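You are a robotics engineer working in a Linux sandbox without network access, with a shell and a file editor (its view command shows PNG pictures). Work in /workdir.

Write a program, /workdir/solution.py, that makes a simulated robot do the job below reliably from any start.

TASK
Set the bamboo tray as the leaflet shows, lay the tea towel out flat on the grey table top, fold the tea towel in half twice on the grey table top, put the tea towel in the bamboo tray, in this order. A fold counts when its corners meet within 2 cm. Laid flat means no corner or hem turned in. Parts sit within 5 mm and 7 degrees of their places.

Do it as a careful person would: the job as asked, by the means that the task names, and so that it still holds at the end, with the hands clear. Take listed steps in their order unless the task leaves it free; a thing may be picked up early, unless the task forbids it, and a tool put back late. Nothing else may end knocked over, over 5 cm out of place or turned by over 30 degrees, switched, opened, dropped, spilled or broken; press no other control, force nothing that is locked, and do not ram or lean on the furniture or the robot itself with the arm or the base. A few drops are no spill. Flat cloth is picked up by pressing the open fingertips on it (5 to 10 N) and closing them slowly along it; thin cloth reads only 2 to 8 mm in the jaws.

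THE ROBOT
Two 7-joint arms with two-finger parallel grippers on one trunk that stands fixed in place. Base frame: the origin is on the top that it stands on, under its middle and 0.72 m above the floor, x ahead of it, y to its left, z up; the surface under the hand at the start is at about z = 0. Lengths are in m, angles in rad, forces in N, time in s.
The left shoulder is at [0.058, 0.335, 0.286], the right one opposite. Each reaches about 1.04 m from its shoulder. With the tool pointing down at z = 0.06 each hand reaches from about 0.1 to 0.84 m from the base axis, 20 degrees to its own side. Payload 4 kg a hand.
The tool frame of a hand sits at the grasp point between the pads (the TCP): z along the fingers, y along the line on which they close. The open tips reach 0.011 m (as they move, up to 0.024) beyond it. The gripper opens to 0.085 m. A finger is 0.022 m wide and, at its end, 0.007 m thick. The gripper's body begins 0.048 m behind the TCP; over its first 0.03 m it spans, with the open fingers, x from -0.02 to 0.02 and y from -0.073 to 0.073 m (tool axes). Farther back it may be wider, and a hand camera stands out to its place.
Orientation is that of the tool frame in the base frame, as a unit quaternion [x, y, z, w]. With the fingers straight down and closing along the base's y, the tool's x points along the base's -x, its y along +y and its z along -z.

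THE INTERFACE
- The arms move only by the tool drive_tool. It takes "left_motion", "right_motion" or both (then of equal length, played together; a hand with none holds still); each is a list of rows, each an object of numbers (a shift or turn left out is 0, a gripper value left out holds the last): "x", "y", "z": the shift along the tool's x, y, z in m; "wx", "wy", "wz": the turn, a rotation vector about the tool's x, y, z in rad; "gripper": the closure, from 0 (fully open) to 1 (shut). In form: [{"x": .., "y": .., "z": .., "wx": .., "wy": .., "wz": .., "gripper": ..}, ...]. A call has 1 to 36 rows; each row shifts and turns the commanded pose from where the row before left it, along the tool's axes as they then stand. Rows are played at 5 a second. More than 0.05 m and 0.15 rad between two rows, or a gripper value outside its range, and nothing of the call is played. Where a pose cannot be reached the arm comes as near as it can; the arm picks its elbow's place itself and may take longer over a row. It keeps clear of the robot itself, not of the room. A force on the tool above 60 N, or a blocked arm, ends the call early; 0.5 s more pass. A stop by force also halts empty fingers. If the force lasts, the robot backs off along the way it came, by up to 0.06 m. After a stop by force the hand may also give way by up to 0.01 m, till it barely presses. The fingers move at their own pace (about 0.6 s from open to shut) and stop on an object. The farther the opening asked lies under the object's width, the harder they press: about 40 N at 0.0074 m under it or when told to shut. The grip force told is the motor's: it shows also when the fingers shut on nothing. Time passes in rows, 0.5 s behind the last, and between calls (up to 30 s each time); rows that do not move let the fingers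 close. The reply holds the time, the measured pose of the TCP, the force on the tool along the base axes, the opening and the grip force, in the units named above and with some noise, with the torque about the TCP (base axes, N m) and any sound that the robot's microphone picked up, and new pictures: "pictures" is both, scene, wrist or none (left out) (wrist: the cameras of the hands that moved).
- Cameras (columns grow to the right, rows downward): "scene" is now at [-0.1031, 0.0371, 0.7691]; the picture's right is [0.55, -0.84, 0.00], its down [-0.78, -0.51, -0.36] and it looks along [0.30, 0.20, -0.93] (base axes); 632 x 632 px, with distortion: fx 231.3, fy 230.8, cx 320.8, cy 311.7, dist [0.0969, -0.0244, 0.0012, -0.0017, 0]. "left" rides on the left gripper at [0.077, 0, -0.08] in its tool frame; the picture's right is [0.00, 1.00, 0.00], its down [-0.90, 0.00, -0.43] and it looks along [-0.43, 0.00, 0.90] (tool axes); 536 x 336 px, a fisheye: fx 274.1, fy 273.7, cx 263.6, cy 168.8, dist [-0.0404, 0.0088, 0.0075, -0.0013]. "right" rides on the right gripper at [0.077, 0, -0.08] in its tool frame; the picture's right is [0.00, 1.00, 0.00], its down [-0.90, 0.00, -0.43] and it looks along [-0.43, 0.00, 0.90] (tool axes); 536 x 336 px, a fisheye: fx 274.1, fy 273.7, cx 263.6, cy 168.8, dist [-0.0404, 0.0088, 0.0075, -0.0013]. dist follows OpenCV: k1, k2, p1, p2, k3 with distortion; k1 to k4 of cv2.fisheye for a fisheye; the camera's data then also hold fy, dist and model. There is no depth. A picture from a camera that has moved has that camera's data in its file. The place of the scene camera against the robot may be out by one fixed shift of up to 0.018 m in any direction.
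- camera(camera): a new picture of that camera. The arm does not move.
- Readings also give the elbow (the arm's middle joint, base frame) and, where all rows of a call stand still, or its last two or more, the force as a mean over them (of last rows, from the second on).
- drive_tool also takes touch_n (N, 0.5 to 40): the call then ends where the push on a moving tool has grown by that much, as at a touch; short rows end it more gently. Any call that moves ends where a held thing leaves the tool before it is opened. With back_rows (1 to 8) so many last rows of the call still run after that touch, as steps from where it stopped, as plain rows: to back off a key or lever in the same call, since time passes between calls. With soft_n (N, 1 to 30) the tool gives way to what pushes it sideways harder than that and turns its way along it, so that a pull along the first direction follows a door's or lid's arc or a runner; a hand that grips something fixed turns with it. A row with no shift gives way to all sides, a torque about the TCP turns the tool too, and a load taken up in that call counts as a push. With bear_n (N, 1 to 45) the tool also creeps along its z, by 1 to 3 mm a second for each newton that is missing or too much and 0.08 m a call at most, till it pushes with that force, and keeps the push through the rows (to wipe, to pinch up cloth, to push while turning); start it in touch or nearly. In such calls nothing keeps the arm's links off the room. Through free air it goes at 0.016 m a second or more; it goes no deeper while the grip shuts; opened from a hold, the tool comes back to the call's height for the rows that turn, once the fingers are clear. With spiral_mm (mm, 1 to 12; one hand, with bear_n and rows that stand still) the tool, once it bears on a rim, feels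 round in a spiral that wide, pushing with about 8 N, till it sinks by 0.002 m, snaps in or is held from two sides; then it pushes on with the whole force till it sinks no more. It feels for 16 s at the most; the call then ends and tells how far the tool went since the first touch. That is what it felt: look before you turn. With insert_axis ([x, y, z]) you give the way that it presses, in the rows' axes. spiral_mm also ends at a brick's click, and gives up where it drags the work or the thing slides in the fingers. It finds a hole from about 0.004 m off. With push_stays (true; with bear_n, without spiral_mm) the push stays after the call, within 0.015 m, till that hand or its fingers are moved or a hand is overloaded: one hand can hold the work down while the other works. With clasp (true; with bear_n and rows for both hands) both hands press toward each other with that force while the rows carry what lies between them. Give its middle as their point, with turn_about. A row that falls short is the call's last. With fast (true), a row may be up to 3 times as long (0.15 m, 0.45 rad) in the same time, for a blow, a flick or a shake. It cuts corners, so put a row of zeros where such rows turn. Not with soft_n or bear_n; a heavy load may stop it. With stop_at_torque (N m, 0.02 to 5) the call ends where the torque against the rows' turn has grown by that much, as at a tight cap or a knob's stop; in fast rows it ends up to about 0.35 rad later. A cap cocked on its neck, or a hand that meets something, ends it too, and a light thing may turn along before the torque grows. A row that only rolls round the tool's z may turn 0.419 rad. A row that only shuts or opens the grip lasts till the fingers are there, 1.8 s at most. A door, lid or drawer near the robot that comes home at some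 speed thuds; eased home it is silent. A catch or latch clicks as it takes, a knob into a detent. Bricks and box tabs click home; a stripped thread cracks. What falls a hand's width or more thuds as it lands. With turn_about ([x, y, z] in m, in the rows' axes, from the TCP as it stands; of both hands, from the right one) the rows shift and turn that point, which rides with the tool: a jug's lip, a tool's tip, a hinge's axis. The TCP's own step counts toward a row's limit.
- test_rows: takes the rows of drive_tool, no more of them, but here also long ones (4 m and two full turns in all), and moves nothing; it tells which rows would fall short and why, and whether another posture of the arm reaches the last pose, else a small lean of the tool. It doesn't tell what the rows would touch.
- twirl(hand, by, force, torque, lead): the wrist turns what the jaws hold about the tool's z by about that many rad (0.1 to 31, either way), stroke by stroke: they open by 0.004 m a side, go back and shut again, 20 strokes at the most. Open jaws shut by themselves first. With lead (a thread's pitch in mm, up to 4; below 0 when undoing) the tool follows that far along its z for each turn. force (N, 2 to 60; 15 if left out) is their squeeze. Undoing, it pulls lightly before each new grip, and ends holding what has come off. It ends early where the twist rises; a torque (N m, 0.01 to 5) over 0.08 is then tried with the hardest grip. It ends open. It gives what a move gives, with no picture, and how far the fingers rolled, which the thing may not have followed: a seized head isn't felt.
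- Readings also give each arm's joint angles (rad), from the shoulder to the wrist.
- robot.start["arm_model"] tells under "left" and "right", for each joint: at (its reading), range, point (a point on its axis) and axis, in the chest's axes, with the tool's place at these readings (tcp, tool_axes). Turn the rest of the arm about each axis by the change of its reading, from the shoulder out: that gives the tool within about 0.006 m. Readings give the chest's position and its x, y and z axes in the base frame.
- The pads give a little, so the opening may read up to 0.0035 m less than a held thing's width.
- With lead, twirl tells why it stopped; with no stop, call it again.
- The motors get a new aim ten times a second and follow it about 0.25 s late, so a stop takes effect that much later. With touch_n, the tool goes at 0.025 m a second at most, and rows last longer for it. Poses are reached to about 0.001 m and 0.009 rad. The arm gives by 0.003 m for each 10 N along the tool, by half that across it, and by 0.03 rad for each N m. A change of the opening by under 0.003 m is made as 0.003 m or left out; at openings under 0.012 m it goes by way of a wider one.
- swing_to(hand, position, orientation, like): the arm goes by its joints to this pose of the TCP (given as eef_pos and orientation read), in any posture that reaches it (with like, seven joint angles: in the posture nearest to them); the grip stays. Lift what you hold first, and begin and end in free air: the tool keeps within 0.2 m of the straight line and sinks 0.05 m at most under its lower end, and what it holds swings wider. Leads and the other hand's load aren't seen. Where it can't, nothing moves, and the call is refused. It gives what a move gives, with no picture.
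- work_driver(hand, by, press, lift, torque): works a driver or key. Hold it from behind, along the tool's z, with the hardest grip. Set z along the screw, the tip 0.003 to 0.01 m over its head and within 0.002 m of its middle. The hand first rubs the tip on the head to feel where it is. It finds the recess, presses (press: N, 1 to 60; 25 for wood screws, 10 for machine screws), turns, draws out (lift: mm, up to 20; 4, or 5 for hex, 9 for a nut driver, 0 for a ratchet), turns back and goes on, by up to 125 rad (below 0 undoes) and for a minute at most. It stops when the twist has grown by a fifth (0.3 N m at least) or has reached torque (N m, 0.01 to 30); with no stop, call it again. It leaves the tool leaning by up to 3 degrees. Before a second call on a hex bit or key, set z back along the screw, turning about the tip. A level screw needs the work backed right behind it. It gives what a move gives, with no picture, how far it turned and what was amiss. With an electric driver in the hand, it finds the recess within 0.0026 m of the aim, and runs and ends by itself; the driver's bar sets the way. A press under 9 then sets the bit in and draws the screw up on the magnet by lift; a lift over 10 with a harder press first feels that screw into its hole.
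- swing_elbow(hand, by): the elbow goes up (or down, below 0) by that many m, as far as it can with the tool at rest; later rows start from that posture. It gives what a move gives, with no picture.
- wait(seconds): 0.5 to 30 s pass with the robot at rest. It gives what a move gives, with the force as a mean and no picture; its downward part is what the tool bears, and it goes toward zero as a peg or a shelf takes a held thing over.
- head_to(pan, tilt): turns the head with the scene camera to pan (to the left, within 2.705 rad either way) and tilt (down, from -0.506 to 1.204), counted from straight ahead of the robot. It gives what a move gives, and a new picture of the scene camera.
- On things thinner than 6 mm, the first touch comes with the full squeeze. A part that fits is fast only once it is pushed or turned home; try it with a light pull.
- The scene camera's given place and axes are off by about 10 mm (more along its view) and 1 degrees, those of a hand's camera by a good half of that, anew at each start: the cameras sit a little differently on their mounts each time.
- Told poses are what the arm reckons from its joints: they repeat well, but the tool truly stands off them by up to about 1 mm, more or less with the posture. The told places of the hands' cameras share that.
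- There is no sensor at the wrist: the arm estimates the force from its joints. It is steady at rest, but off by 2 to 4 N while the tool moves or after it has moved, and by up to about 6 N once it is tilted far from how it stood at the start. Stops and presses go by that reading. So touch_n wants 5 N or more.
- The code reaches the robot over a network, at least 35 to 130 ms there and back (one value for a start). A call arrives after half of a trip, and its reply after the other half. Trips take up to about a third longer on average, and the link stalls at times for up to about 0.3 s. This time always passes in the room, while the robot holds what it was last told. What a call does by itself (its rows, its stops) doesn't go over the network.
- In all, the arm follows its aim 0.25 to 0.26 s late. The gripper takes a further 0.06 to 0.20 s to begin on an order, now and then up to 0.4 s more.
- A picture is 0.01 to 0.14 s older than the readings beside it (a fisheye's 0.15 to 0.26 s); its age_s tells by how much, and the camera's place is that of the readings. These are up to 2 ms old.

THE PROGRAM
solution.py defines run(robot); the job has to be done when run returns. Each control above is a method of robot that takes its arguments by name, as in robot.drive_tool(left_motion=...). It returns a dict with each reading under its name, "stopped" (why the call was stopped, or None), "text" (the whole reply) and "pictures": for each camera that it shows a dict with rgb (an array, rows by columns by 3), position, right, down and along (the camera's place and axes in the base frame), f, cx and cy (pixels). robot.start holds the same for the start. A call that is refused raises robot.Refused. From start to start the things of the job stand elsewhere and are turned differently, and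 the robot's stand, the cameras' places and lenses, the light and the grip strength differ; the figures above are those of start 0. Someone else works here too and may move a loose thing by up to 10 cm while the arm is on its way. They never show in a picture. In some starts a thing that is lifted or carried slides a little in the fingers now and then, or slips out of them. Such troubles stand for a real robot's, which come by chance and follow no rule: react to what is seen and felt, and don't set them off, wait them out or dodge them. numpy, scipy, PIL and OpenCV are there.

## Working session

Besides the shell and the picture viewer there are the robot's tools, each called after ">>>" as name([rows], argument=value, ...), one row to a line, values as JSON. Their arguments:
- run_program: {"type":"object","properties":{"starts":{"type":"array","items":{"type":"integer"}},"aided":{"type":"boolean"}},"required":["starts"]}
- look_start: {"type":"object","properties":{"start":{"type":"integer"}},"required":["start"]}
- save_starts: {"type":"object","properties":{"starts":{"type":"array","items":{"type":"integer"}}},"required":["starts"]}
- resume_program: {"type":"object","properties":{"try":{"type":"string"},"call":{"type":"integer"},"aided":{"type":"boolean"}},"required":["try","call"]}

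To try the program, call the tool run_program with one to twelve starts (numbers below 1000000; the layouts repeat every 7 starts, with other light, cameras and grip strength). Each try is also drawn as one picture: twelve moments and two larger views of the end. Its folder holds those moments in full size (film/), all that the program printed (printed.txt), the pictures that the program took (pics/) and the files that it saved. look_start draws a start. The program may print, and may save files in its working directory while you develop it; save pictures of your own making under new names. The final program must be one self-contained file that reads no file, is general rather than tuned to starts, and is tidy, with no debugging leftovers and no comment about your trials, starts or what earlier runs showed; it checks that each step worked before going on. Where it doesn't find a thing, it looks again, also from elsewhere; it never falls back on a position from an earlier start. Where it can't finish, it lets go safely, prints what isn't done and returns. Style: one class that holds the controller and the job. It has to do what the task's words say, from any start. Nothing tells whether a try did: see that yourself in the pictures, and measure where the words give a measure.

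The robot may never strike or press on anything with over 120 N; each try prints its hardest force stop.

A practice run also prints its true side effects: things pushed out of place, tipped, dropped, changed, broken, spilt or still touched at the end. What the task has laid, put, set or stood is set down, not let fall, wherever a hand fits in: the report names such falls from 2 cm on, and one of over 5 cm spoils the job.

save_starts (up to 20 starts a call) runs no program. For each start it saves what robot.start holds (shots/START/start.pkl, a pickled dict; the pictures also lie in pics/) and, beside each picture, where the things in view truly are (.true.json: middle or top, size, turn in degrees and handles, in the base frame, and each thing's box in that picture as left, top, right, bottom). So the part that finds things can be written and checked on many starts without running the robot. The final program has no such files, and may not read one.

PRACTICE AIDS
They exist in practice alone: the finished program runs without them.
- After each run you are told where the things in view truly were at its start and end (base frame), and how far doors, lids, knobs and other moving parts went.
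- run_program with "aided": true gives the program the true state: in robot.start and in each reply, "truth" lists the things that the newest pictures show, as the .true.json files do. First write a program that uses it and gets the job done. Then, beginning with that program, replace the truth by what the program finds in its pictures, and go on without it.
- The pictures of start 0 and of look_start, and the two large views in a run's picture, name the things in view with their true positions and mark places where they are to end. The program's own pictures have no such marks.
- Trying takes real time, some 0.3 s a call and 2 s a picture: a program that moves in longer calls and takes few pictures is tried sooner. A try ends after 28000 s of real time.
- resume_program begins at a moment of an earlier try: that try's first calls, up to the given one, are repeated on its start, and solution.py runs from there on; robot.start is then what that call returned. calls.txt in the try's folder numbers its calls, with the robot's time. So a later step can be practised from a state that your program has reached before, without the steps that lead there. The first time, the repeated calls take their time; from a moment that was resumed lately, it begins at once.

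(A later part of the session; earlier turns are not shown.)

```bash
cd /workdir && cat src/60_fold.py src/80_job.py dev/c2.py dev/harness.py
```

```text
    # ------------------------------------------------------------------ folding the towel

    def fold_lengthwise(self, towel, margins):
        """Lifts the towel's long middle line with both hands till the halves hang together, and lays them down."""
        near, far = self.towel_corners(towel, margins).mean(0)
        middle, direction, span = (near + far) / 2, self.bearing(far - near), np.linalg.norm(far - near) - 0.1
        if not self.pinch(self.pair(middle, 0.024, direction, span, 0), 0.055):
            return False
        way = [(0.2, 0.185), (0.22, 0.17), (0.262, 0.139), (0.318, 0.086), (0.36, 0.034)]
        self.follow_pairs(self.pair(middle, 0.17, direction, span, 0),
                          *(self.pair(self.spot(along, 0.2), z, self.edge[0] + np.pi / 2, span, 0) for along, z in way), step=0.02)
        if self.both_hold():
            self.comb_out(HANDS, self.heading(self.edge[0]))
        return True

    def tipped(self, point, z, way, lean):
        """A pose for the right hand, tipped by lean degrees along the way, with the fingers closing along it."""
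        return self.pose(point, z, self.bearing(way) - np.pi / 2, np.radians(lean) * way)

    def grip_overhang(self, point, way, opening):
        """Grips all layers where the towel stands out over the table's edge, on the line through this point.

        The lower fingertip feels for the edge and stays close to it while the fingers shut, to scoop up what droops.
        """
        def at(tips, z, lean, width):
            reach = self.tip_reach(width) * np.sin(np.radians(lean)) - width / 2 * np.cos(np.radians(lean))
            return self.tipped(self.at_edge(point, way, tips - reach), z, way, lean)

        self.rise("right", 0.12)
        self.move("right", at(-0.09, 0.12, 45, opening), at(-0.05, 0.012, 78, opening), opening=opening)
        self.move("right", at(-0.003, 0.0065, 78, opening), step=0.012)
        self.move("right", at(0.007, 0.0065, 78, opening), step=0.002, touch_n=7)
        felt = self.on_table(self.here("right"))[1] - self.on_table(at(0, 0.0065, 78, opening))[1]
        self.note('felt',felt)
        self.move("right", at(felt - 0.002, 0.0065, 78, 0), step=0.0015, opening=0, gradually=True)
        self.set_opening(["right"], 0)
        if self.has_cloth("right"):
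            self.move("right", self.raised(self.here("right"), 0.012))
            return True
        self.set_opening(["right"], opening)
        self.move("right", at(-0.05, 0.012, 78, opening), at(-0.09, 0.12, 45, opening))
        return False

    def at_edge(self, point, way, inward):
        """The point, moved along the way till it is so far in from the table's edge."""
        return point + way * (inward - self.on_table(point)[1]) / (way @ self.heading(self.edge[0] + np.pi / 2))

    def fold_crosswise(self, strip, margins):
        """Draws the strip's end a little over the table's edge, grips it there and takes it to the other end."""
        for _ in range(3):
            across, lengthwise = self.towel_axes(strip)
            near, far = self.strip_corners(strip, margins)
            end, yaw = near + 0.05 * across, self.bearing(-lengthwise)
            start, goal = (self.pose(place + 0.02 * across + 0.06 * lengthwise, 0, yaw)
                           for place in (end, self.at_edge(end, lengthwise, -self.OVERHANG)))
            self.slide(start, [goal], 4)
            strip = self.see_towel()
            if strip is None or min(strip["lattice"].shape[:2]) < 3:
                return
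            near, far = self.strip_corners(strip, margins)
            lengthwise = self.heading(self.bearing(far - near))
            across = self.turned(lengthwise, -np.pi / 2)
            end = near + 0.05 * across
            self.note('cross',self.on_table(near),self.on_table(far),self.on_table(end))
            if abs(self.on_table(end)[1] + self.OVERHANG) < 0.006 and self.grip_overhang(end, lengthwise, 0.05):
                break
        else:
            return
        start = self.here("right")[:2]
        goal = far + 0.05 * across - (0.031 + (start - near) @ lengthwise) * lengthwise
        way = [(0.05, 0.05, 60), (0.23, 0.13, 40), (0.6, 0.18, 15), (0.87, 0.135, 0), (0.95, 0.075, 0), (1, 0.037, 0)]
        self.move("right", *(self.tipped(start + part * (goal - start), z, lengthwise, lean) for part, z, lean in way), step=0.02)
        self.comb_out(["right"], lengthwise)

    def strip_corners(self, strip, margins):
        """The open corners of the once folded towel, as if its near end didn't droop over the table's edge."""
        unseen = (max(self.LATTICE) - strip["lattice"].shape[1]) * self.PITCH
        return self.towel_corners(strip, margins + [[0, 0], [unseen, 0]])[0]

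    def stow(self, packet):
        """Turns the packet's open end over the table's edge, grips it there and draws it into the tray's recess."""
        self.find_tray()
        self.park("left")
        axes, low, high = self.towel_bounds(packet)
        middle, inward = (low + high) / 2 @ axes, self.heading(self.edge[0] + np.pi / 2)
        goal = self.spot(0.27, (high - low)[1] / 2 - self.OVERHANG)
        self.slide(self.pose(middle, 0, self.bearing(-axes[1])),
                   [self.pose((middle + goal) / 2, 0, self.edge[0]), self.pose(goal + 0.03 * inward, 0, self.bearing(inward)),
                    self.pose(goal, 0, self.bearing(inward))], 4)
        packet = self.see_towel()
        if packet is None:
            return
        (across, lengthwise), low, high = self.towel_bounds(packet)
        self.note('stow',self.on_table(low[1]*lengthwise+high[0]*across),high-low)
        if not self.grip_overhang((high[0] - 0.048) * across + low[1] * lengthwise, lengthwise, 0.065):
            return
        start = self.here("right")[:2]
        way = self.heading(self.tray[2])
        line = [(0.115, 0.23, 65), (0.105, 0.175, 65), (0.045, 0.16, 65), (-0.035, 0.105, 62), (-0.063, 0.07, 55),
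                (-0.086, 0.04, 45)]
        line = [self.tipped(self.on_tray(self.RECESS + [x, -0.015]), z, way, lean) for x, z, lean in line]
        halfway = self.heading(self.bearing(way + lengthwise))
        if self.move("right", self.tipped(start + 0.015 * lengthwise, 0.08, lengthwise, 70),
                     self.tipped(start + 0.085 * lengthwise, 0.19, lengthwise, 65),
                     self.tipped(self.on_tray(self.RECESS - [0.185, 0.03]), 0.23, halfway, 65), line[0]):
            self.move("right", *line[1:], step=0.02)
        self.let_go(["right"], 0.025)

    def see_recess(self):
        """The map of the tray's recess, or None unless the towel lies all inside the tray."""
        middle = self.on_tray(self.RECESS)
        self.rise("right", 0.2)
        self.move("right", self.viewpoint("right", self.lifted(middle, 0), 0.28, self.tray[2]), opening=0.085)
        towel = self.towel_map(self.look("right"), middle, 0.24, 0.012)
        if towel is None or not towel["stripes"].any():
            return None
        places = np.abs(self.turned(towel["points"][towel["stripes"]] - self.tray[:2], -self.tray[2]))
        self.note('recess',self.TRAY-np.percentile(places, 99.8, axis=0))
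        return towel if np.all(np.percentile(places, 99.8, axis=0) < self.TRAY) else None

    def fold_and_stow(self):
        """Takes the towel from any state through all its steps; False as soon as one has not worked."""
        for _ in range(4):
            towel = self.spread_towel()
            margins = self.margins(towel)
            self.mark('FLAT')
            if self.fold_lengthwise(towel, margins):
                break
        (back, front), (near, far) = margins
        width, length = self.PITCH * np.sort(self.LATTICE)
        strip = self.see_towel()
        self.mark('FOLD1')
        if not self.is_folded(strip, (width / 2, length), {(0, 0): (front, near), (0, 1): (front, far)}):
            return False
        self.fold_crosswise(strip, margins)
        packet = self.see_towel()
        self.mark('FOLD2')
        if not self.is_folded(packet, (width / 2, length / 2), {(0, 1): (back, near)}):
            return False
        self.stow(packet)
        packet = self.see_recess()
        self.mark('STOWED')
        return self.is_folded(packet, (length / 2, width / 2), {(0, 0): (near, back)})

    # ------------------------------------------------------------------ the job

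    def survey(self):
        """Finds the table's edge and the tray, and calibrates both hand cameras on the tray."""
        view = self.look("scene")
        if not (self.spot_tray(view) and self.spot_edge(view)):
            raise RuntimeError("the tray or the table's edge was not found")
        self.move("left", self.raised(self.here("left"), 0.05), self.reachable("left", self.over(0.82, 0.36, 0.34)))
        self.calibrate("right", [(-0.1, 0.02, 0.18, -1.6), (0.04, 0.12, 0.13, -0.8), (-0.09, 0.12, 0.13, 0),
                                 (0.02, 0.1, 0.13, 0.9), (-0.14, 0.18, 0.2, 1.7)])
        self.move("right", self.over(0.02, -0.08, 0.3, -45))
        self.calibrate("left", [(0.0, 0.0, 0.18, 1.7), (0.08, 0.11, 0.11, 1.0), (-0.02, 0.11, 0.11, 0),
                                (0.12, 0.04, 0.16, -1.2), (-0.06, 0.11, 0.11, -2.2), (-0.14, 0.08, 0.18, -3.0)])
        self.note('CAL',self.tray,self.mounts['left'],self.mounts['right'])

    def set_tray(self):
        self.search_parts("cup", self.spot(0.3, 0.14))
        for name in self.PARTS:
            self.set_part(name)

    def clear_table(self):
        """Measures the table's edge and slides the empty board out of the way; gives where it lay."""
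        self.move("left", self.raised(self.here("left"), 0.05), self.reachable("left", self.over(0.75, 0.33, 0.3)))
        views = [self.look_at("right", self.lifted(self.spot(along, 0.08), 0), 0.22, self.edge[0] + 1.5) for along in (0.2, 0.4)]
        if not self.fit_edge(views):
            raise RuntimeError("the table's edge could not be measured")
        home = self.board = self.find_board(self.spot(0.28, 0.14))
        self.note('edge',self.edge,home)
        self.move_board(np.r_[self.spot(-0.01, 0.125), self.edge[0]])
        return home

    def put_away_towel(self):
        for _ in range(4):
            self.draw_out(self.search_towel(), [])
            if self.fold_and_stow():
                return
        raise RuntimeError("the tea towel could not be folded neatly and stowed")

    def do_job(self):
        self.survey()
        self.set_tray()
        home = self.clear_table()
        self.robot.towel = True; self.mark('TRAYDONE')
        self.put_away_towel()
        self.board = self.find_board(self.board)
        self.move_board(home)
        self.park("right")
def dogs(j,t):
    c=np.array(j.robot.truth['tea towel']['own_corners']); I=j.towel_corners(t,j.margins(t)).reshape(4,2); ax=j.towel_axes(t); out={}
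    for i,s in zip(I,np.array([[-1,-1],[-1,1],[1,-1],[1,1]])):
        k=np.linalg.norm(c[:,:2]-i,axis=1).argmin(); d=s@ax/2**.5
        out[int(k)]=dict(c=i,d=d,tip=(i-c[k,:2])@d,side=(i-c[k,:2])@j.turned(d,np.pi/2),z=c[k,2],g=any(np.linalg.norm(h-i)<0.09 for h in j.held))
    return out
def dtxt(D): return ' '.join(f"{k}{'*' if D[k]['g'] else ':'}{D[k]['tip']*1e3:.0f}/{D[k]['side']*1e3:.0f}/z{D[k]['z']*1e3:.0f}" for k in sorted(D))
def run(robot):
    r=Spy(robot); j=r.job=TeaTrayJob(r); rng=np.random.default_rng(int(time.time()*1e6)%2**31); j.survey()
    j.ACROSS=rng.choice([0.035,0.05]); j.ASIDE=rng.choice([0.022,0.045]); j.VIA=rng.random()<0.65; log('NOTE X var',j.ACROSS,j.ASIDE,j.VIA)
    try: j.set_tray()
    except RuntimeError as e: log('NOTE X tray',e); return
    j.clear_table(); r.towel=True; j.draw_out(j.search_towel(),[]); j.held=[j.here('left')[:2]]; t0=j.state['time_s']; lays=opens=0
    while True:
        t=j.see_towel(); ok=t is not None and j.lies_open(t); late=j.state['time_s']>t0+330
        if ok: opens+=1; log('NOTE X open',r.n,dtxt(dogs(j,t)))
        else: log('NOTE X shut',r.n,r.truth['tea towel']['lies_open'])
        if ok and (opens>1 or late) and j.lies_ready(t): break
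        if late: return
        lays=j.open_up(t,lays)
    m=j.margins(t); j.turned_in(t); rep(j,'FLAT'); j.fold_lengthwise(t,m); s=j.see_towel(); rep(j,'FOLD1')
    j.fold_crosswise(s,m); p=j.see_towel(); rep(j,'FOLD2')
    j.OVERHANG=0.03; j.stow(p); j.see_recess(); rep(j,'STOWED')

import pickle, time
U=np.array([1,1])/2**.5; V=np.array([-1,1])/2**.5
def uv(p): p=np.asarray(p,float); return np.stack([p[...,:2]@U,p[...,:2]@V],-1)
def uvz(p): p=np.asarray(p,float); return np.concatenate([uv(p),p[...,2:3]],-1)
def xy(u,v): return u*U+v*V
def Y(a): return np.radians(a+45)
def P(u,v,z,yaw,lean=0,toward=0): return TeaTrayJob.pose(xy(u,v),z,Y(yaw),np.radians(lean)*TeaTrayJob.heading(Y(toward)))
def r3(a,n=3): return np.round(np.asarray(a,float),n).tolist()
LOG=open('log.txt','w')
def log(*a): print(*a,file=LOG,flush=True)
class Spy:
    """logs calls and saves pictures with their truth"""
    def __init__(s,robot):
        s._r=robot; s.Refused=robot.Refused; s.n=0; s.truth={t['name']:t for t in robot.start.get('truth',[])}; s.last=robot.start
        s.start=dict(robot.start); s.start.setdefault('arm_model',ARM); s.job=None; s.t0=time.time()
        pickle.dump(s.start,open('start.pkl','wb'))
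    def __getattr__(s,name):
        f=getattr(s._r,name)
        def g(**k):
            s.n+=1
            try: r=f(**k)
            except s.Refused as e: log(s.n,name,'REFUSED',e); raise
            if r.get('pictures'):
                s.truth={t['name']:t for t in r.get('truth',[])}
                for c,pic in r['pictures'].items():
                    pickle.dump(dict(pic=pic,cam=c,truth=r.get('truth'),state={k:v for k,v in s.last.items() if k not in('pictures','truth','arm_model','text')},mount={k:v.copy() for k,v in s.job.mounts.items()},edge=s.job.edge,tray=s.job.tray),open(f'p{s.n:04d}_{c}.pkl','wb'))
                t=s.truth.get('tea towel')
                log(s.n,name,k.get('camera'),*(['towel',r3(uvz(t['own_corners'])),t['lies_open'],t['top_z']] if t and s.towel else []))
            if 'left_eef_pos' in r and name!='test_rows':
                s.last=r
                hs=[h for h in HANDS if h+'_motion' in k or k.get('hand')==h]
                if name!='camera':
                  log(s.n,name,'t%.0f/%.0f'%(r['time_s'],time.time()-s.t0),{a:b for a,b in k.items() if 'motion' not in a and a not in('position','orientation','like','hand')} or '',
                    *[f"{h[0]}{r3(uvz(r[h+'_eef_pos']),4)} w{r[h+'_width']} F{r[h+'_wrist_force']} q{r3(r[h+'_joint angles'],1)}" for h in hs],(r['stopped'] or '')[:150],
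                    *[l[:140] for l in r['text'].split('\n') if ('sound' in l or 'short' in l or 'heard' in l or 'spiral' in l)])
            return r
        return g
    towel=False
ARM={'left': {'at': [-0.3831, 0.41539, 0.44942, 1.47061, -0.18186, 1.29748, -2.29197], 'range': [[-3.05433, 3.05433], [-2.19911, 2.19911], [-3.05433, 3.05433], [0.03491, 2.53073], [-3.05433, 3.05433], [-2.04204, 2.04204], [-3.05433, 3.05433]], 'point': [[0.06, 0.33, -0.1283], [0.058, 0.335, 0.0], [0.1343, 0.3726, 0.1925], [0.2176, 0.4, 0.3839], [0.3547, 0.5462, 0.3265], [0.4223, 0.6226, 0.2979], [0.4222, 0.6226, 0.1304]], 'axis': [[0.0, 0.0, -1.0], [-0.3738, 0.9275, 0.0], [0.3743, 0.1508, 0.915], [-0.7054, 0.6868, 0.1753], [0.6364, 0.7226, -0.2701], [-0.7502, 0.6612, 0.0013], [-0.0011, 0.0007, -1.0]], 'slides': [False, False, False, False, False, False, False], 'tcp': [0.4221, 0.6227, -0.0116], 'tool_axes': [[-1.0, 0.0012, 0.0011], [0.0012, 1.0, 0.0007], [-0.0011, 0.0007, -1.0]]}, 'right': {'at': [0.89989, 0.48293, 0.01361, 1.36886, -0.00628, 1.2877, 2.25531], 'range': [[-3.05433, 3.05433], [-2.19911, 2.19911], [-3.05433, 3.05433], [0.03491, 2.53073], [-3.05433, 3.05433], [-2.04204, 2.04204], [-3.05433, 3.05433]], 'point': [[0.06, -0.33, -0.1283], [0.0642, -0.3333, 0.0], [0.1299, -0.2608, 0.1864], [0.1857, -0.1803, 0.3726], [0.3075, -0.0211, 0.3148], [0.3717, 0.0578, 0.2855], [0.3718, 0.0582, 0.118]], 'axis': [[0.0, 0.0, 1.0], [-0.7832, 0.6217, 0.0], [-0.2887, -0.3637, -0.8857], [-0.7757, 0.6311, -0.0063], [-0.6078, -0.7442, 0.2772], [-0.7746, 0.6325, -0.0003], [-0.0017, -0.0016, 1.0]], 'slides': [False, False, False, False, False, False, False], 'tcp': [0.3721, 0.0584, -0.024], 'tool_axes': [[-1.0, 0.0002, -0.0017], [0.0002, 1.0, 0.0016], [0.0017, 0.0016, -1.0]]}}
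def tw(r,cam='scene'):
    r.towel=True; r.camera(camera=cam); t=r.truth.get('tea towel')
    return None if t is None else np.array(t['own_corners'])
def look(j,h):
    j.robot.towel=True; j.state=j.robot.wait(seconds=0.5); j.robot.camera(camera=h)
def pinch(j,ps,op=0.04,force=7):
    j.follow({h:[np.r_[p[:2],0.07,p[3:]],np.r_[p[:2],0.034,p[3:]]] for h,p in ps.items()},opening=op)
    for h,p in ps.items():
        j.move(h,np.r_[p[:2],0.01,p[3:]],step=0.004,touch_n=5)
        j.drive({h:[dict(gripper=float(g)) for g in np.linspace(j.closure(op),1,6)[1:]]+[{}]},bear_n=force)
def cp(j,h,c,i,k,m,along=0.02,inw=0.015,flip=False):
    """pinch pose at corner i, hem toward k, other hem toward m"""
    a=c[k,:2]-c[i,:2]; a/=np.linalg.norm(a); b=np.array([-a[1],a[0]]); b*=np.sign(b@(c[m,:2]-c[i,:2]))
    yaw=j.bearing(a if a@U>0 else -a)
    return j.reachable(h,j.pose(c[i,:2]+along*a+inw*b,0.025,yaw))
def hp(j,h,corner,a,body,along=0.02,inw=0.013,pref=0):
    """pinch pose: corner, hem direction a, a point on the body side"""
    a=a[:2]/np.linalg.norm(a[:2]); b=np.array([-a[1],a[0]]); b*=np.sign(b@(body[:2]-corner[:2]))
    yaw=j.bearing(a)+(np.pi if h=='left' else 0)*0+pref
    return j.reachable(h,j.pose(corner[:2]+along*a+inw*b,0.025,yaw))
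def lay(j,drop,vend,uc=0.305,travel=None):
    L,R=HANDS; r=j.robot; a,b=j.here(L),j.here(R); d=a[:2]-b[:2]; span=np.linalg.norm(d); rot=j.wrap(Y(0)-j.bearing(d))
    yl,yr=a[3]+rot,b[3]+rot; v0=vend-(travel or drop+0.06)
    def at(v,z,span): return {L:j.reachable(L,j.pose(xy(uc+span/2,v),z,yl)),R:j.reachable(R,j.pose(xy(uc-span/2,v),z,yr))}
    def go(ps,**k): return j.follow({h:[p[h] for p in ps] for h in HANDS},**k)
    go([{L:j.raised(a,0.08),R:j.raised(b,0.08)},at(v0,drop+0.04,span-0.01)])
    go([at(v0,drop+0.04,span+0.1)],step=0.002,touch_n=5)
    span=np.linalg.norm(j.here(L)[:2]-j.here(R)[:2])-0.006; log('span',span); tw(r)
    go([at(v0+0.03,drop+0.01,span),at(v0+0.3*(vend-v0),0.85*drop,span),at(v0+0.7*(vend-v0),0.4*drop,span),at(vend,0.034,span)],step=0.03)
    tw(r); j.set_opening([L,R],0.04)
    j.follow({L:[j.raised(j.here(L),0.06),P(0.55,-0.08,0.25,0)],R:[j.raised(j.here(R),0.06),P(0.3,-0.13,0.3,0)]},opening=0.085)
    look(j,R); return tw(r)
def pinch2(j,ps,op=0.024,force=8):
    j.follow({h:[np.r_[p[:2],0.07,p[3:]],np.r_[p[:2],0.036,p[3:]]] for h,p in ps.items()},opening=op)
    j.follow({h:[np.r_[p[:2],0.029,p[3:]]] for h,p in ps.items()},step=0.004,touch_n=5)
    j.drive({h:[{},{},{}]+[dict(gripper=float(g)) for g in np.linspace(j.closure(op),1,5)[1:]]+[{}] for h in ps},bear_n=force)
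    if min(j.width(h) for h in ps)<0.0006: raise SystemExit('missed')
def tc(j,h):
    look(j,h); return np.array(j.robot.truth['tea towel']['own_corners'])
def fold(j,ends,H,lean,zend=0.034):
    S={h:j.here(h) for h in ends}; ways={}
    for h,e in ends.items():
        s=S[h]; d=e-s[:2]; n=d/np.linalg.norm(d)
        ways[h]=[j.reachable(h,j.pose(s[:2]+d*t,zend+H*z,s[3],-n*np.radians(lean)*k)) for t,z,k in [(0.1,0.25,0),(0.3,0.8,0),(0.5,1,0.3),(0.75,0.75,0.7),(0.93,0.3,1),(1,0,1)]]
    j.follow(ways,step=0.02); tw(j.robot)
    j.set_opening(list(ends),0.025,2)
    j.follow({h:[j.here(h)+np.r_[-0.045*j.tool_axes(j.here(h))[:,2],0,0,0]] for h in ends},step=0.02)
def lay3(j,drop,end,way,travel):
    """lays along table yaw `way`, the hands' middle ending at end (u,v)"""
    L,R=HANDS; r=j.robot; a,b=j.here(L),j.here(R); d=a[:2]-b[:2]; span=np.linalg.norm(d)
    n=j.heading(Y(way)); t=j.heading(Y(90 if way==0 else 0)); rot=j.wrap(j.bearing(t)-j.bearing(d)); yl,yr=a[3]+rot,b[3]+rot; e=xy(*end)
    def at(k,z,span): c=e-n*travel*(1-k); return {L:j.reachable(L,j.pose(c+t*span/2,z,yl)),R:j.reachable(R,j.pose(c-t*span/2,z,yr))}
    def go(ps,**k): return j.follow({h:[p[h] for p in ps] for h in HANDS},**k)
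    go([{L:j.raised(a,0.08),R:j.raised(b,0.08)},at(0.4,drop+0.04,span-0.01),at(0,drop+0.04,span-0.01)])
    go([at(0,drop+0.04,span+0.1)],step=0.002,touch_n=5)
    span=np.linalg.norm(j.here(L)[:2]-j.here(R)[:2])-0.006; log('span',span); tw(r)
    go([at(0.1,drop+0.01,span),at(0.3,0.85*drop,span),at(0.5,0.63*drop,span),at(0.7,0.4*drop,span),at(1,0.034,span)],step=0.03)
    j.set_opening([L,R],0.04)
    j.follow({h:[j.raised(j.here(h),0.08)] for h in HANDS})
    return tw(r)
def restore(j,state):
    j.mounts={k:np.array(v) for k,v in state['mount'].items()}; j.edge=np.array(state['edge']); j.tray=np.array(state['tray']); j.placed=list(j.PARTS); j.robot.towel=True; j.board=np.r_[j.spot(-0.01,0.125),j.edge[0]]
def rep(j,tag):
    t=j.robot.truth.get('tea towel')
    if not t: log('NOTE REP',tag,'unseen'); return
    c=uvz(t['own_corners']); d=lambda a,b:np.linalg.norm(c[a]-c[b])
    s=' '.join(f"{a}{b}:{(c[b]-c[a])[0]*1e3:.0f}/{(c[b]-c[a])[1]*1e3:.0f}|{d(a,b)*1e3:.0f}" for a in range(4) for b in range(a+1,4) if d(a,b)<0.12)
    log('NOTE REP',tag,j.robot.n,s,'z',np.round(c[:,2]*1e3).astype(int).tolist(),t['lies_open'],t['top_z'])
def stage(j,tag,ends):
    out=[]
    for h in HANDS:
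        v=j.look(h); t=j.towel_map(v,j.here(h)[:2],0.16,0.006); d=uv(t['dots']); e=ends[h]
        d=d[(np.abs(np.abs(d[:,1]-e[1])-0.06)<0.025)]; out.append(h[0]+str(np.sort(np.round((d[:,0]-e[0])*1e3).astype(int)).tolist()))
    c=uvz(j.robot.truth['tea towel']['own_corners']); k={h:np.argsort(np.abs(c[:,1]-ends[h][1]))[:2] for h in HANDS}
    log('NOTE',tag,j.robot.n,*out,*[h[0]+str(np.round((c[np.sort(k[h])]-np.r_[ends[h],0])*1e3).astype(int).tolist()) for h in HANDS])
```

```bash
cd /workdir && cat src/25_table.py src/30_tray.py src/40_board.py; cat dev/c1.py
```

```text
    # ------------------------------------------------------------------ the table

    def spot(self, along, inward):
        """The point so far along the table's free edge, counted from the robot, and so far in from that edge."""
        return self.turned(np.stack([along, np.add(inward, self.edge[1])], -1), self.edge[0])

    def on_table(self, points):
        """The inverse of spot."""
        return self.turned(np.asarray(points)[..., :2], -self.edge[0]) - [0, self.edge[1]]

    def over(self, along, inward, z, yaw=0.0, lean=0.0, toward=0.0):
        """A pose given on the table, with its angles in degrees from the free edge's direction."""
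        yaw, toward = self.edge[0] + np.radians([yaw, toward])
        return self.pose(self.spot(along, inward), z, yaw, np.radians(lean) * self.heading(toward))

    def spot_edge(self, view):
        """Finds the table's free edge roughly: the longest straight step to the dark floor, on the robot's right."""
        points = self.grid(np.array([0.45, 0.0]), 0.6, 0.005)
        shade = self.brightness(self.sample(view, self.lifted(points, 0)))
        slopes = np.nan_to_num(np.stack([ndimage.gaussian_filter(shade, 1, order=o) for o in ((0, 1), (1, 0))], -1))
        lines = []
        for angle in np.radians(np.arange(0, 90, 0.5)):
            inward = self.heading(angle + np.pi / 2)
            votes, bounds = np.histogram(points @ inward, 50, (-0.7, -0.2), weights=np.tanh(10 * slopes @ inward))
            lines.append((votes.max(), angle, bounds[votes.argmax()] + 0.005))
        self.edge = np.array(max(lines)[1:])
        return max(lines)[0] > 100

    def fit_edge(self, views):
        """Measures the free edge closely; False if it doesn't show as a straight line."""
        along = np.arange(0.1, 0.7, 0.01)
        normals = np.tile(self.heading(self.edge[0] + np.pi / 2), (len(along), 1))
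        for reach in (0.06, 0.008):
            points = self.lifted(self.spot(along, 0 * along), 0)
            edges = [self.edge_points(view, self.brightness, points, normals, reach) for view in views]
            found = np.vstack([places[clear, :2] for places, clear in edges])
            if len(found) < 20:
                return False
            fit = least_squares(lambda edge: found @ self.heading(edge[0] + np.pi / 2) - edge[1], self.edge,
                                loss="cauchy", f_scale=reach / 8)
            self.edge = fit.x
        return np.median(np.abs(fit.fun)) < 0.002

    def table_colour(self, view):
        """The colour that the grey table top has in this picture."""
        along, inward = np.meshgrid(np.arange(-0.1, 0.95, 0.01), np.arange(0.01, 0.46, 0.01))
        colours = self.sample(view, self.lifted(self.spot(along, inward), 0)).reshape(-1, 3)
        colours = colours[np.isfinite(colours).all(1)]
        warmth = self.warmth(colours)
        return np.median(colours[warmth <= np.percentile(warmth, 25) + 0.01], axis=0)

    # ------------------------------------------------------------------ the tray

    def on_tray(self, points, tray=None):
        tray = self.tray if tray is None else tray
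        return tray[:2] + self.turned(points, tray[2])

    def spot_tray(self, view):
        """Finds the tray roughly by its colour, and its end with the wells by their shade."""
        points = self.grid(np.array([0.45, 0.2]), 0.65, 0.003)
        warmth = self.warmth(self.sample(view, self.lifted(points, 0.012)))
        tray = self.best_rectangle(warmth - np.nanpercentile(warmth, 30) > 0.15, points, self.TRAY)
        if tray is None:
            return False

        def likeness(candidate):
            if self.tray is not None:
                return np.cos(candidate[2] - self.tray[2])
            return sum(self.ring_scores([view], self.on_tray(well, candidate), 0.012, self.BLOCK, [radius])[1].max()
                       for well, radius in zip(self.WELLS, self.WELL_RADII))

        self.tray = max((tray, tray + [0, 0, np.pi]), key=likeness)
        return True

    def tray_edges(self, view, reach, wells):
        """Edges of the tray's outline and of the given wells: tray points, normals, camera rays and weights."""
        position, axes = self.camera_frame(view)
        eye = self.turned(position[:2] - self.tray[:2], -self.tray[2])
        features = []
        for normal in self.heading(np.arange(4) * np.pi / 2):
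            side = normal * self.TRAY + np.outer(np.linspace(-0.9, 0.9, 25), self.turned(normal, np.pi / 2) * self.TRAY)
            top = np.where(side[:, 1] > 0.07, self.BLOCK, self.RIM) * ((eye - side) @ normal < 0)
            features.append((side, top, np.tile(normal, (25, 1)), lambda colours: -self.warmth(colours), 0.15))
        circle = self.heading(np.arange(40) * np.pi / 20)
        for well in wells:
            features.append((self.WELLS[well] + self.WELL_RADII[well] * circle, self.BLOCK, circle, self.brightness, 1))
        edges = []
        for points, z, normals, shade, weight in features:
            found, clear = self.edge_points(view, shade, self.lifted(self.on_tray(points), z),
                                            self.turned(normals, self.tray[2]), reach)
            weights = weight / np.linalg.norm(found - position, axis=1)
            edges.append(np.column_stack([self.lifted(points, z), normals, (found - position) @ axes, weights])[clear])
        return np.split(np.vstack(edges), [3, 5, 8], axis=1)

    def fit_tray(self, views, wells, calibrate=False):
        """Fits the tray's place, and if asked the camera's mount, to its edges; False if they don't agree."""
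        camera = views[0]["camera"]

        def misses(values, edges):
            parts = []
            for view, (points, normals, rays, weights) in zip(views, edges):
                position, axes = self.camera_frame(view, values[3:] if calibrate else None)
                rays = rays @ axes.T
                found = position[:2] + rays[:, :2] * (points[:, 2:] - position[2]) / rays[:, 2:]
                offsets = self.turned(found - values[:2], -values[2]) - points[:, :2]
                parts.append((offsets * normals).sum(1) * weights[:, 0])
            return np.concatenate(parts + [0.05 * values[3:]])

        for reach in (0.025, 0.012, 0.006, 0.004, 0.003):
            edges = [self.tray_edges(view, reach, wells if reach < 0.01 else ()) for view in views]
            if sum(len(points) for points, *_ in edges) < 25 * len(views):
                return False
            fit = least_squares(misses, np.r_[self.tray, self.mounts[camera] if calibrate else []], args=(edges,),
                                loss="soft_l1", f_scale=reach / 5)
            self.tray = fit.x[:3]
            if calibrate:
                self.mounts[camera] = fit.x[3:]
        return np.median(np.abs(fit.fun)) < 0.003

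    def calibrate(self, hand, sights):
        """Finds how the hand's camera sits on its mount, from views of the empty wells."""
        for _ in range(3):
            self.swing(hand, self.viewpoint(hand, self.lifted(self.tray[:2], 0), 0.28, self.tray[2] - 0.3))
            if self.spot_tray(self.look(hand)):
                views = [self.look_at(hand, self.lifted(self.on_tray(target), self.BLOCK), distance, self.tray[2] + yaw)
                         for *target, distance, yaw in sights]
                if self.fit_tray(views, range(4), calibrate=True):
                    return
            self.mounts[hand] = np.zeros(6)
            self.spot_tray(self.look("scene"))
        raise RuntimeError("the tray's wells could not be measured")

    def find_tray(self, wells=()):
        """Finds the tray anew from above."""
        for distance, turn in ((0.22, -1.2), (0.32, -0.3), (0.32, 1.0), (0.32, -2.0)):
            view = self.look_at("left", self.lifted(self.on_tray([0, 0.02]), 0), distance, self.edge[0] + turn)
            if self.spot_tray(view) and self.fit_tray([view], wells):
                return
        raise RuntimeError("the tray was not found")

    # ------------------------------------------------------------------ the parts board

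    def slide(self, start, way, force):
        """Sets the right hand's open fingertips on something flat and takes it along through the way's poses."""
        self.move("right", self.raised(start, 0.1), self.raised(start, 0.04), opening=0.085)
        self.move("right", start, step=0.004, touch_n=5)
        self.drive({"right": [{}, {}]}, bear_n=force)
        z = self.here("right")[2]
        self.move("right", *(self.pose(pose, z, pose[3]) for pose in way), step=0.02, bear_n=force)
        self.rise("right", 0.07)

    def find_board(self, expected):
        """The middle and turn of the empty board, which is darker and browner than the table."""
        for distance, turn in ((0.25, -1.4), (0.33, -0.6), (0.33, 0.6)):
            target = self.spot(max(self.on_table(expected)[0], 0.12), 0.14)
            view = self.look_at("right", self.lifted(target, 0), distance, self.edge[0] + turn)
            points = self.grid(target, 0.36, 0.002)
            colours = self.sample(view, self.lifted(points, self.FLOOR))
            warmth = self.warmth(colours) - self.warmth(self.table_colour(view))
            board = self.best_rectangle((warmth > 0.045) & (warmth < 0.16), points, self.BOARD)
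            if board is not None:
                return np.r_[board[:2], self.edge[0] + self.wrap(2 * (board[2] - self.edge[0])) / 2]
        raise RuntimeError("the parts board was not found")

    def move_board(self, goal):
        """Slides the board to the goal (x, y, yaw), by its end that is farther from the robot."""
        for _ in range(4):
            start, end = (self.pose(place[:2] + 0.07 * self.heading(place[2]), 0, place[2]) for place in (self.board, goal))
            self.slide(start, [end], 12)
            self.board = self.find_board(goal)
            self.note('board',self.board,goal)
            if np.linalg.norm(self.board[:2] - goal[:2]) < 0.02 and abs(self.board[2] - goal[2]) < 0.2:
                return
        raise RuntimeError("the parts board could not be slid")
def dogs(j,t):
    c=np.array(j.robot.truth['tea towel']['own_corners']); I=j.towel_corners(t,j.margins(t)).reshape(4,2); ax=j.towel_axes(t); out={}
    for i,s in zip(I,np.array([[-1,-1],[-1,1],[1,-1],[1,1]])):
        k=np.linalg.norm(c[:,:2]-i,axis=1).argmin(); d=s@ax/2**.5
        out[int(k)]=dict(c=i,d=d,tip=(i-c[k,:2])@d,side=(i-c[k,:2])@j.turned(d,np.pi/2),z=c[k,2],far=s[1]>0)
    return out
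def dtxt(D): return ' '.join(f"{k}:{D[k]['tip']*1e3:.0f}/{D[k]['side']*1e3:.0f}/z{D[k]['z']*1e3:.0f}" for k in sorted(D) if k%2 or abs(D[k]['tip'])>0.012)
def best_yaw(j,h,p,d):
    out=j.bearing(p-j.foot(h)); return out+j.wrap(2*(j.bearing(d)+np.pi/2-out))/2
def spread_cure(j,g,rise):
    h='right'; c,d,tip=g['c'],g['d'],g['tip']; w0=np.clip(0.08-tip,0.015,0.045); A=c-(tip+0.0185+w0)*d; yaw=best_yaw(j,h,A,d)
    base=j.reachable(h,j.pose(A+0.03*d,0.02,yaw),level=True)[4:]
    def at(w,r,z=0.0):
        phi=np.arcsin(r/w); p=j.pose(A,0,yaw,base+phi*d); ax=j.tool_axes(p); y=ax[:,1]*np.sign(ax[:2,1]@d)
        p[:3]=j.lifted(A,z)+(w/2+0.0035)*y-j.tip_reach(w)*ax[:,2]; return p
    r0=0.001 if rise else 0
    j.rise(h,0.1); j.move(h,j.reachable(h,at(w0,r0,0.1)),at(w0,r0,0.014),opening=w0); j.move(h,at(w0,r0,0.002),step=0.004,touch_n=5); j.drive({h:[{}]*4},bear_n=6)
    z=j.here(h)[2]-at(w0,r0)[2]
    for w,r in ([(w0+0.015,0.001),(w0+0.019,0.012),(0.076,0.007),(0.085,0)] if rise else [(0.085,0)]):
        j.move(h,at(w,r,z),step=0.003,opening=w,gradually=True,bear_n=6)
    j.rise(h,0.07)
def stroke_cure(j,g,rise):
    c,d,tip=g['c'],g['d'],g['tip']; h,o=('left','right') if g['far'] else ('right','left'); A=c-(tip+0.12)*d
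    yaw={'left':Y(-90+35),'right':Y(90+35)}; y=best_yaw(j,h,c,d)
    yo=j.bearing(-d); yo=yo if abs(j.wrap(yo-j.bearing(A-j.foot(o))))<2.3 else yo+np.pi/2*np.sign(j.wrap(j.bearing(A-j.foot(o))-yo))
    at=lambda s,z:j.tips_at(h,c-(s+0.007)*d,z,y)
    j.follow({o:[j.tips_at(o,A,0.15,yo),j.tips_at(o,A,0.012,yo)],h:[at(tip+0.012,0.15),at(tip+0.012,0.02)]},opening=0)
    j.move(o,j.tips_at(o,A,0.003,yo),step=0.004,touch_n=5); j.drive({o:[{}]*5},bear_n=12,push_stays=True)
    way=[(tip+0.012,0.003),(tip-0.008,0.003),(tip-0.012,0.015),(tip/2-0.01,0.008),(0.002,0.006)] if rise else [(tip+0.012,0.003),(0.002,0.003)]
    j.move(h,*[at(*p) for p in way],step=0.003); j.drive({h:[{}]*5},bear_n=8); j.rise(h,0.08); j.rise(o,0.08)
def pinch_cure(j,g):
    h='right'; c,d,tip=g['c'],g['d'],g['tip']; p=c-0.75*tip*d; yaw=best_yaw(j,h,p,d); w=tip/2+0.024
    at=lambda p,z:j.reachable(h,j.pose(p,z,yaw),level=True)
    j.rise(h,0.1); j.move(h,at(p,0.1),at(p,0.045),opening=w); j.move(h,at(p,0.0035+j.tip_reach(w)),step=0.005); j.move(h,at(p,0.0275),step=0.0003,opening=0,gradually=True)
    j.set_opening([h],0.03,rows=3); e=c+(0.0185-0.25*tip-0.006)*d; j.move(h,at(p+0.012*d,0.0275),at(p+0.022*d,0.033),at(e,0.033),step=0.005); j.drive({h:[{}]*6},bear_n=8); j.rise(h,0.07)
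CURES=[lambda j,g:spread_cure(j,g,0),lambda j,g:spread_cure(j,g,1),lambda j,g:stroke_cure(j,g,0),lambda j,g:stroke_cure(j,g,1),pinch_cure]
def run(robot):
    r=Spy(robot); j=r.job=TeaTrayJob(r); rng=np.random.default_rng(int(time.time()*1e6)%2**31); j.survey()
    try: j.set_tray()
    except RuntimeError as e: log('NOTE X tray',e); return
    j.clear_table(); r.towel=True; j.fetch_towel(); t0=j.state['time_s']; comb=j.comb_out; v=int(rng.integers(5)); avoided=[]
    while j.state['time_s']<t0+480:
        t=j.see_towel(); ok=t is not None and j.lies_open(t); c=np.array(r.truth['tea towel']['own_corners'])
        if ok:
            D=dogs(j,t); log('NOTE X open',r.n,dtxt(D))
            for k in (1,3):
                for _ in range(3):
                    if k not in D or D[k]['tip']<0.018 or D[k]['z']<0.004 or j.on_table(D[k]['c'])[1]<0.005 or not 0.12<j.on_table(D[k]['c'])[0]<0.46: break
                    v=(v+1)%5; g=D[k]; CURES[v](j,g); t=j.see_towel()
                    if t is None or not j.lies_open(t): log('NOTE X cure',v,'lost'); D={}; break
                    D=dogs(j,t); log('NOTE X cure',v,r.n,'far' if g['far'] else 'near',dtxt({k:g}),'->',dtxt({k:D[k]}) if k in D else '?')
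        else: log('NOTE X shut',r.n)
        g=None if t is None else j.choose_grips(t,avoided,0.02)
        if g is None: j.fetch_towel(); continue
        plain=ok and rng.random()<0.6; log('NOTE X lay','plain' if plain else 'comb')
        j.comb_out=(lambda hands,f:j.let_go(list(hands),0.025)) if plain else comb
        j.lay_out(*g); avoided=[j.here(h)[:2] for h in HANDS]
```

```bash
cd /workdir && cat src/35_rings.py
```

```text
    # ------------------------------------------------------------------ round parts

    def ring_scores(self, views, centre, reach, z, radii, tint=None):
        """Points round the centre, and for each how well circles about it at height z follow edges in all views."""
        pitch = 0.001
        margin = round(max(radii) / pitch) + 4
        points = self.grid(centre, reach + margin * pitch, pitch)
        offsets = self.grid(np.zeros(2), margin * pitch, pitch)
        ring = sum(np.exp(-0.5 * ((np.linalg.norm(offsets, axis=-1) - radius) / (0.8 * pitch)) ** 2) for radius in radii)
        ring = (ring / ring.sum()).astype(np.float32)
        kernels = np.moveaxis(self.heading(2 * self.bearing(offsets)), -1, 0).astype(np.float32) * ring
        total, seen = 0, 0
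        for view in views:
            colours = np.log(self.sample(view, self.lifted(points, z)) + 15)
            if tint is not None:
                colours = (colours @ np.float32(tint))[..., None]
            gx, gy = (ndimage.gaussian_filter(colours, (0.8, 0.8, 0), order=order) for order in ((0, 1, 0), (1, 0, 0)))
            energy = (gx * gx + gy * gy).sum(-1)
            strongest = ndimage.maximum_filter(np.nan_to_num(energy), 5)
            weight = 1 / (strongest + 0.03 * np.sqrt(strongest) + 1e-6)
            for part, kernel in zip((gx * gx - gy * gy, 2 * gx * gy), kernels):
                total = total + cv2.filter2D(np.nan_to_num(part.sum(-1) * weight), -1, kernel)
            seen = seen + cv2.filter2D(np.isfinite(energy).astype(np.float32), -1, ring)
        inner = np.s_[margin:-margin, margin:-margin]
        return points[inner], (total / np.maximum(seen, 0.6 * len(views)))[inner]

    @staticmethod
    def peak(points, scores):
        """The place and the height of the highest score."""
        top = points.reshape(-1, 2)[scores.argmax()]
        weights = np.maximum(scores - 0.8 * scores.max(), 0) * (np.linalg.norm(points - top, axis=-1) < 0.003) + 1e-12
        return np.average(points, (0, 1), np.dstack([weights] * 2)), scores.max()

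    def part_scores(self, views, name, foot, reach):
        part = self.PARTS[name]
        return self.ring_scores(views, foot, reach, foot[2] + part["rim"], part["rings"], part.get("tint"))

    def part_near(self, views, name, foot, reach=0.008):
        """Where the part's foot stands if that is close to the given place, else None."""
        place, score = self.peak(*self.part_scores(views, name, foot, reach))
        self.note('near',name,place-foot[:2],score)
        return np.r_[place, foot[2]] if score > 0.22 and np.abs(place - foot[:2]).max() < reach - 0.002 else None

    def seat_of(self, name):
        part = self.PARTS[name]
        return np.r_[self.on_tray(self.WELLS[part["well"]]), part["seat"]]

    def free_wells(self):
        return [well for well in range(4) if all(self.PARTS[name]["well"] != well for name in self.placed)]

    def standing(self):
        """The foot of each part that is known to stand somewhere."""
        return {**self.loose, **{name: self.seat_of(name) for name in self.placed}}

    def find_parts(self, target, wanted):
        """Looks round the target from three sides for the parts that are not yet placed, the plainest first."""
        yaw = self.bearing(target - self.foot("left"))
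        views = [self.look_at("left", self.lifted(target, 0.03), 0.24, yaw + turn) for turn in (1.4, 0, -1.4)]
        self.loose = {}
        for name in ("lid", "timer", "cup", "bowl", "jar", "infuser"):
            if name in self.placed:
                continue
            finds = []
            for z in (0.0, self.FLOOR):
                points, scores = self.part_scores(views, name, self.lifted(target, z), 0.2)
                for other, foot in self.standing().items():
                    apart = self.PARTS[name]["rings"][0] + self.PARTS[other]["rings"][0] - 0.012
                    scores[np.linalg.norm(points - foot[:2], axis=-1) < apart] = 0
                place, score = self.peak(points, scores)
                finds.append((score, *place, z))
            self.note('find',name,*max(finds))
            if max(finds)[0] > 0.25:
                self.loose[name] = np.array(max(finds)[1:])
        return wanted in self.loose

    def search_parts(self, wanted, last_seen):
        """Finds the part: near where it was last seen, else anywhere on the free table."""
        others = [self.spot(along, inward) for along, inward in ((0.3, 0.14), (0.55, 0.2), (0.2, 0.3), (0.45, 0.3))]
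        if not any(self.find_parts(target[:2], wanted) for target in [last_seen] + others):
            raise RuntimeError(f"the {wanted} was not found standing on the table")

    def hand_points(self, pose, width):
        """Points on the fingers, the gripper's body and its camera."""
        gap, tip = width / 2, self.tip_reach(width)
        slices = [(0.011, gap, tip), (0.011, gap + 0.007, tip), (0.011, gap + 0.016, tip - 0.038),
                  (0.02, 0.6 * gap + 0.042, -0.042), (0.02, 0.073, -0.05), (0.035, 0.035, -0.05), (0.035, 0, -0.05)]
        points = [[x, y, z] for half, out, z in slices for x in (-half, 0, half) for y in (-out, out)]
        points += [[x, y, -0.065] for x in (0.055, 0.08, 0.1) for y in (-0.022, 0, 0.022)]
        return pose[:3] + np.array(points) @ self.tool_axes(pose).T

    def clearance(self, points, but=()):
        """The least gap between the points and the tray's rim or a standing part."""
        inside = np.abs(self.turned(points[:, :2] - self.tray[:2], -self.tray[2])) - self.TRAY
        gaps = [np.maximum(np.abs(inside.max(1) + 0.005) - 0.005, points[:, 2] - self.RIM)]
        for name, foot in self.standing().items():
            if name not in but:
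                part = self.PARTS[name]
                gaps.append(np.maximum(np.linalg.norm(points[:, :2] - foot[:2], axis=1) - part["rings"][0],
                                       points[:, 2] - foot[2] - part["height"]))
        return np.min(gaps)

    def roomy_yaw(self, tcp, width, liked, but=()):
        """The yaw near the liked one that leaves the left hand the most room at this place."""
        def merit(turn):
            pose = self.pose(tcp, tcp[2], liked + turn)
            twist = abs(self.wrap(pose[3] - self.outward("left", pose)))
            return min(self.clearance(self.hand_points(pose, width), but), 0.012) - 0.002 * abs(turn) - (twist > 2.7)

        return liked + max(np.radians(np.arange(-180, 180, 10)), key=merit)

    def carrying_height(self, start, end):
        """How high a carried part's foot has to be to pass from start to end."""
        way = np.linspace(start[:2], end[:2], 40)
        tops = [foot[2] + self.PARTS[other]["height"] for other, foot in self.standing().items()
                if np.linalg.norm(way - foot[:2], axis=1).min() < self.PARTS[other]["rings"][0] + 0.05]
        return max(tops + [self.RIM]) + 0.02

    def rise(self, hand, z):
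        pose = self.here(hand)
        self.move(hand, self.reachable(hand, self.pose(pose, max(z, pose[2]), pose[3], pose[4:])), step=0.03)

    def pick_part(self, name):
        """Grips the part where it stands; gives its foot's place in the tool's axes, or None if it isn't held."""
        part, foot = self.PARTS[name], self.loose.pop(name)
        opening = min(0.085, part["grip"] + 0.024)
        above = part["height"] - part["depth"] + self.tip_reach(part["grip"])
        yaw = self.roomy_yaw(foot + above * UP, opening, self.tray[2] - 0.5)
        hover = self.pose(foot[:2] - 0.012 * self.heading(yaw), max(0.11, foot[2] + part["height"] + 0.055), yaw)
        self.rise("left", 0.15)
        self.move("left", self.pose(hover, 0.15, yaw), hover, opening=opening)
        foot = self.part_near([self.look("left")], name, foot)
        if foot is None:
            return None
        self.move("left", self.pose(foot, hover[2] - 0.012, yaw))
        if not self.move("left", self.pose(foot, foot[2] + above, yaw), step=0.005, touch_n=7):
            return None
        self.set_opening(["left"], 0, rows=4)
        if not self.holds(name):
            self.set_opening(["left"], opening, rows=2)
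            return None
        pose = self.here("left")
        return (foot - pose[:3]) @ self.tool_axes(pose) * [1, 0, 1]

    def holds(self, name):
        return abs(self.width("left") - self.PARTS[name]["grip"]) < 0.004

    def carry(self, held, yaw, *feet, **options):
        """Takes the foot of the held part through these places."""
        axes = self.tool_axes(self.pose((0, 0), 0, yaw))
        return self.move("left", *(np.r_[foot - axes @ held, yaw, 0, 0] for foot in feet), **options)

    def lower(self, held, yaw, foot):
        """Lowers the held part toward this place till it touches; gives how far above the place that was."""
        self.carry(held, yaw, foot - 0.006 * UP, step=0.002, touch_n=5)
        return self.here("left")[2] - held[2] - foot[2]

    def mouth_for(self, view, name):
        """Where the part is to enter its well or vessel, if that shows where it is expected."""
        part, seat = self.PARTS[name], self.seat_of(name)
        if "into" in part:
            foot = self.part_near([view], part["into"], self.seat_of(part["into"]))
            if foot is None:
                return None
            return np.r_[foot[:2] + np.clip(seat - foot, -0.001, 0.001)[:2], foot[2] + self.PARTS[part["into"]]["height"]]
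        place, score = self.peak(*self.ring_scores([view], seat, 0.008, self.BLOCK, [self.WELL_RADII[part["well"]]]))
        self.note('well',name,place-seat[:2],score)
        return np.r_[place, self.BLOCK] if score > 0.3 and np.abs(place - seat[:2]).max() < 0.006 else None

    def place_part(self, name, held):
        """Carries the held part to its seat and lets it go there; False if it was lost or would not go in."""
        part = self.PARTS[name]
        below = [other for other in self.placed if self.PARTS[other]["well"] == part["well"]]
        top = max([self.RIM] + [self.PARTS[other]["seat"] + self.PARTS[other]["height"] for other in below])
        for _ in range(3):
            seat = self.seat_of(name)
            yaw = self.roomy_yaw(seat + held[2] * UP, part["grip"] + 0.02, self.tray[2], below)
            beside = self.on_tray(self.WELLS[part["well"]] - [0.01, 0.085])
            high = max(self.carrying_height(self.here("left"), beside), top + 0.02)
            self.rise("left", high + held[2])
            self.carry(held, yaw, self.lifted(beside, high), self.lifted(beside, top + 0.02), step=0.03)
            if not self.holds(name):
                return False
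            mouth = self.mouth_for(self.look("left"), name)
            if mouth is not None:
                break
            self.find_tray()
        else:
            return False
        self.carry(held, yaw, self.lifted(mouth[:2], top + 0.02), mouth + 0.014 * UP, step=0.02)
        if not self.holds(name):
            return False
        allowed = min(0.55 * (mouth[2] - seat[2]), 0.008)
        short = self.lower(held, yaw, self.lifted(mouth[:2], seat[2]))
        self.note('short',name,short)
        if allowed < short < mouth[2] - seat[2] + 0.006 and self.holds(name):
            self.drive({"left": [{}, {}]}, bear_n=8, spiral_mm=3)
            short = self.here("left")[2] - held[2] - seat[2]
            self.note('short',name,short,self.state['stopped'] or '')
        if not (-0.004 < short < allowed and self.holds(name)):
            return False
        self.set_opening(["left"], part["grip"] + 0.02, rows=3)
        return True

    def set_aside(self, name, held):
        """Stands the held part on the flat floor of the tray's recess, where it can be gripped anew."""
        yaw, spot = self.here("left")[3], self.lifted(self.on_tray(self.RECESS), self.FLOOR)
        high = self.carrying_height(self.here("left"), spot)
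        self.rise("left", high + held[2])
        self.carry(held, yaw, self.lifted(spot[:2], high), spot + 0.02 * UP, step=0.03)
        if self.holds(name):
            self.lower(held, yaw, spot - 0.006 * UP)
        self.set_opening(["left"], self.PARTS[name]["grip"] + 0.02, rows=3)

    def is_seated(self, name):
        """Looks at the part from close above, and at the tray from afar; a part beside its seat counts as loose."""
        part, seat, yaw = self.PARTS[name], self.seat_of(name), self.here("left")[3]
        high = max(0.135, seat[2] + part["height"] + 0.06)
        self.rise("left", high)
        for turn in (0, 1.5):
            facing = yaw - turn * np.sign(self.wrap(yaw - self.outward("left", self.here("left"))))
            self.move("left", self.pose(seat[:2] - 0.012 * self.heading(facing), high, facing), opening=0.085)
            view = self.look("left")
            self.find_tray([well for well in self.free_wells() if well != part["well"]])
            seat = self.seat_of(name)
            foot = self.part_near([view], name, seat, 0.014)
            if foot is not None:
                self.loose[name] = foot
                if np.linalg.norm(foot - seat) < 0.0045:
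                    return True
        return False

    def set_part(self, name):
        """Sets the part in its place; one that has once gone astray may lean, and is first stood on a flat floor."""
        last_seen, astray = self.spot(0.3, 0.14), False
        for _ in range(8):
            if name not in self.loose:
                self.rise("left", 0.18)
                self.search_parts(name, last_seen)
            last_seen = self.loose[name]
            held = self.pick_part(name)
            if held is None:
                continue
            may_lean = astray and np.linalg.norm(last_seen[:2] - self.on_tray(self.RECESS)) > 0.04
            if not may_lean and self.place_part(name, held):
                if self.is_seated(name):
                    self.placed.append(name)
                    del self.loose[name]
                    return
                last_seen = self.seat_of(name)
            else:
                if self.holds(name):
                    self.set_aside(name, held)
                last_seen = self.here("left")
                self.rise("left", 0.18)
                self.set_opening(["left"], 0.085)
            astray = True
        raise RuntimeError(f"the {name} could not be set in its place")

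    def note(self, *a):
        log('NOTE', *[x if isinstance(x, str) else r3(x, 4) for x in a])

    def mark(self, tag):
        rep(self, tag)
```

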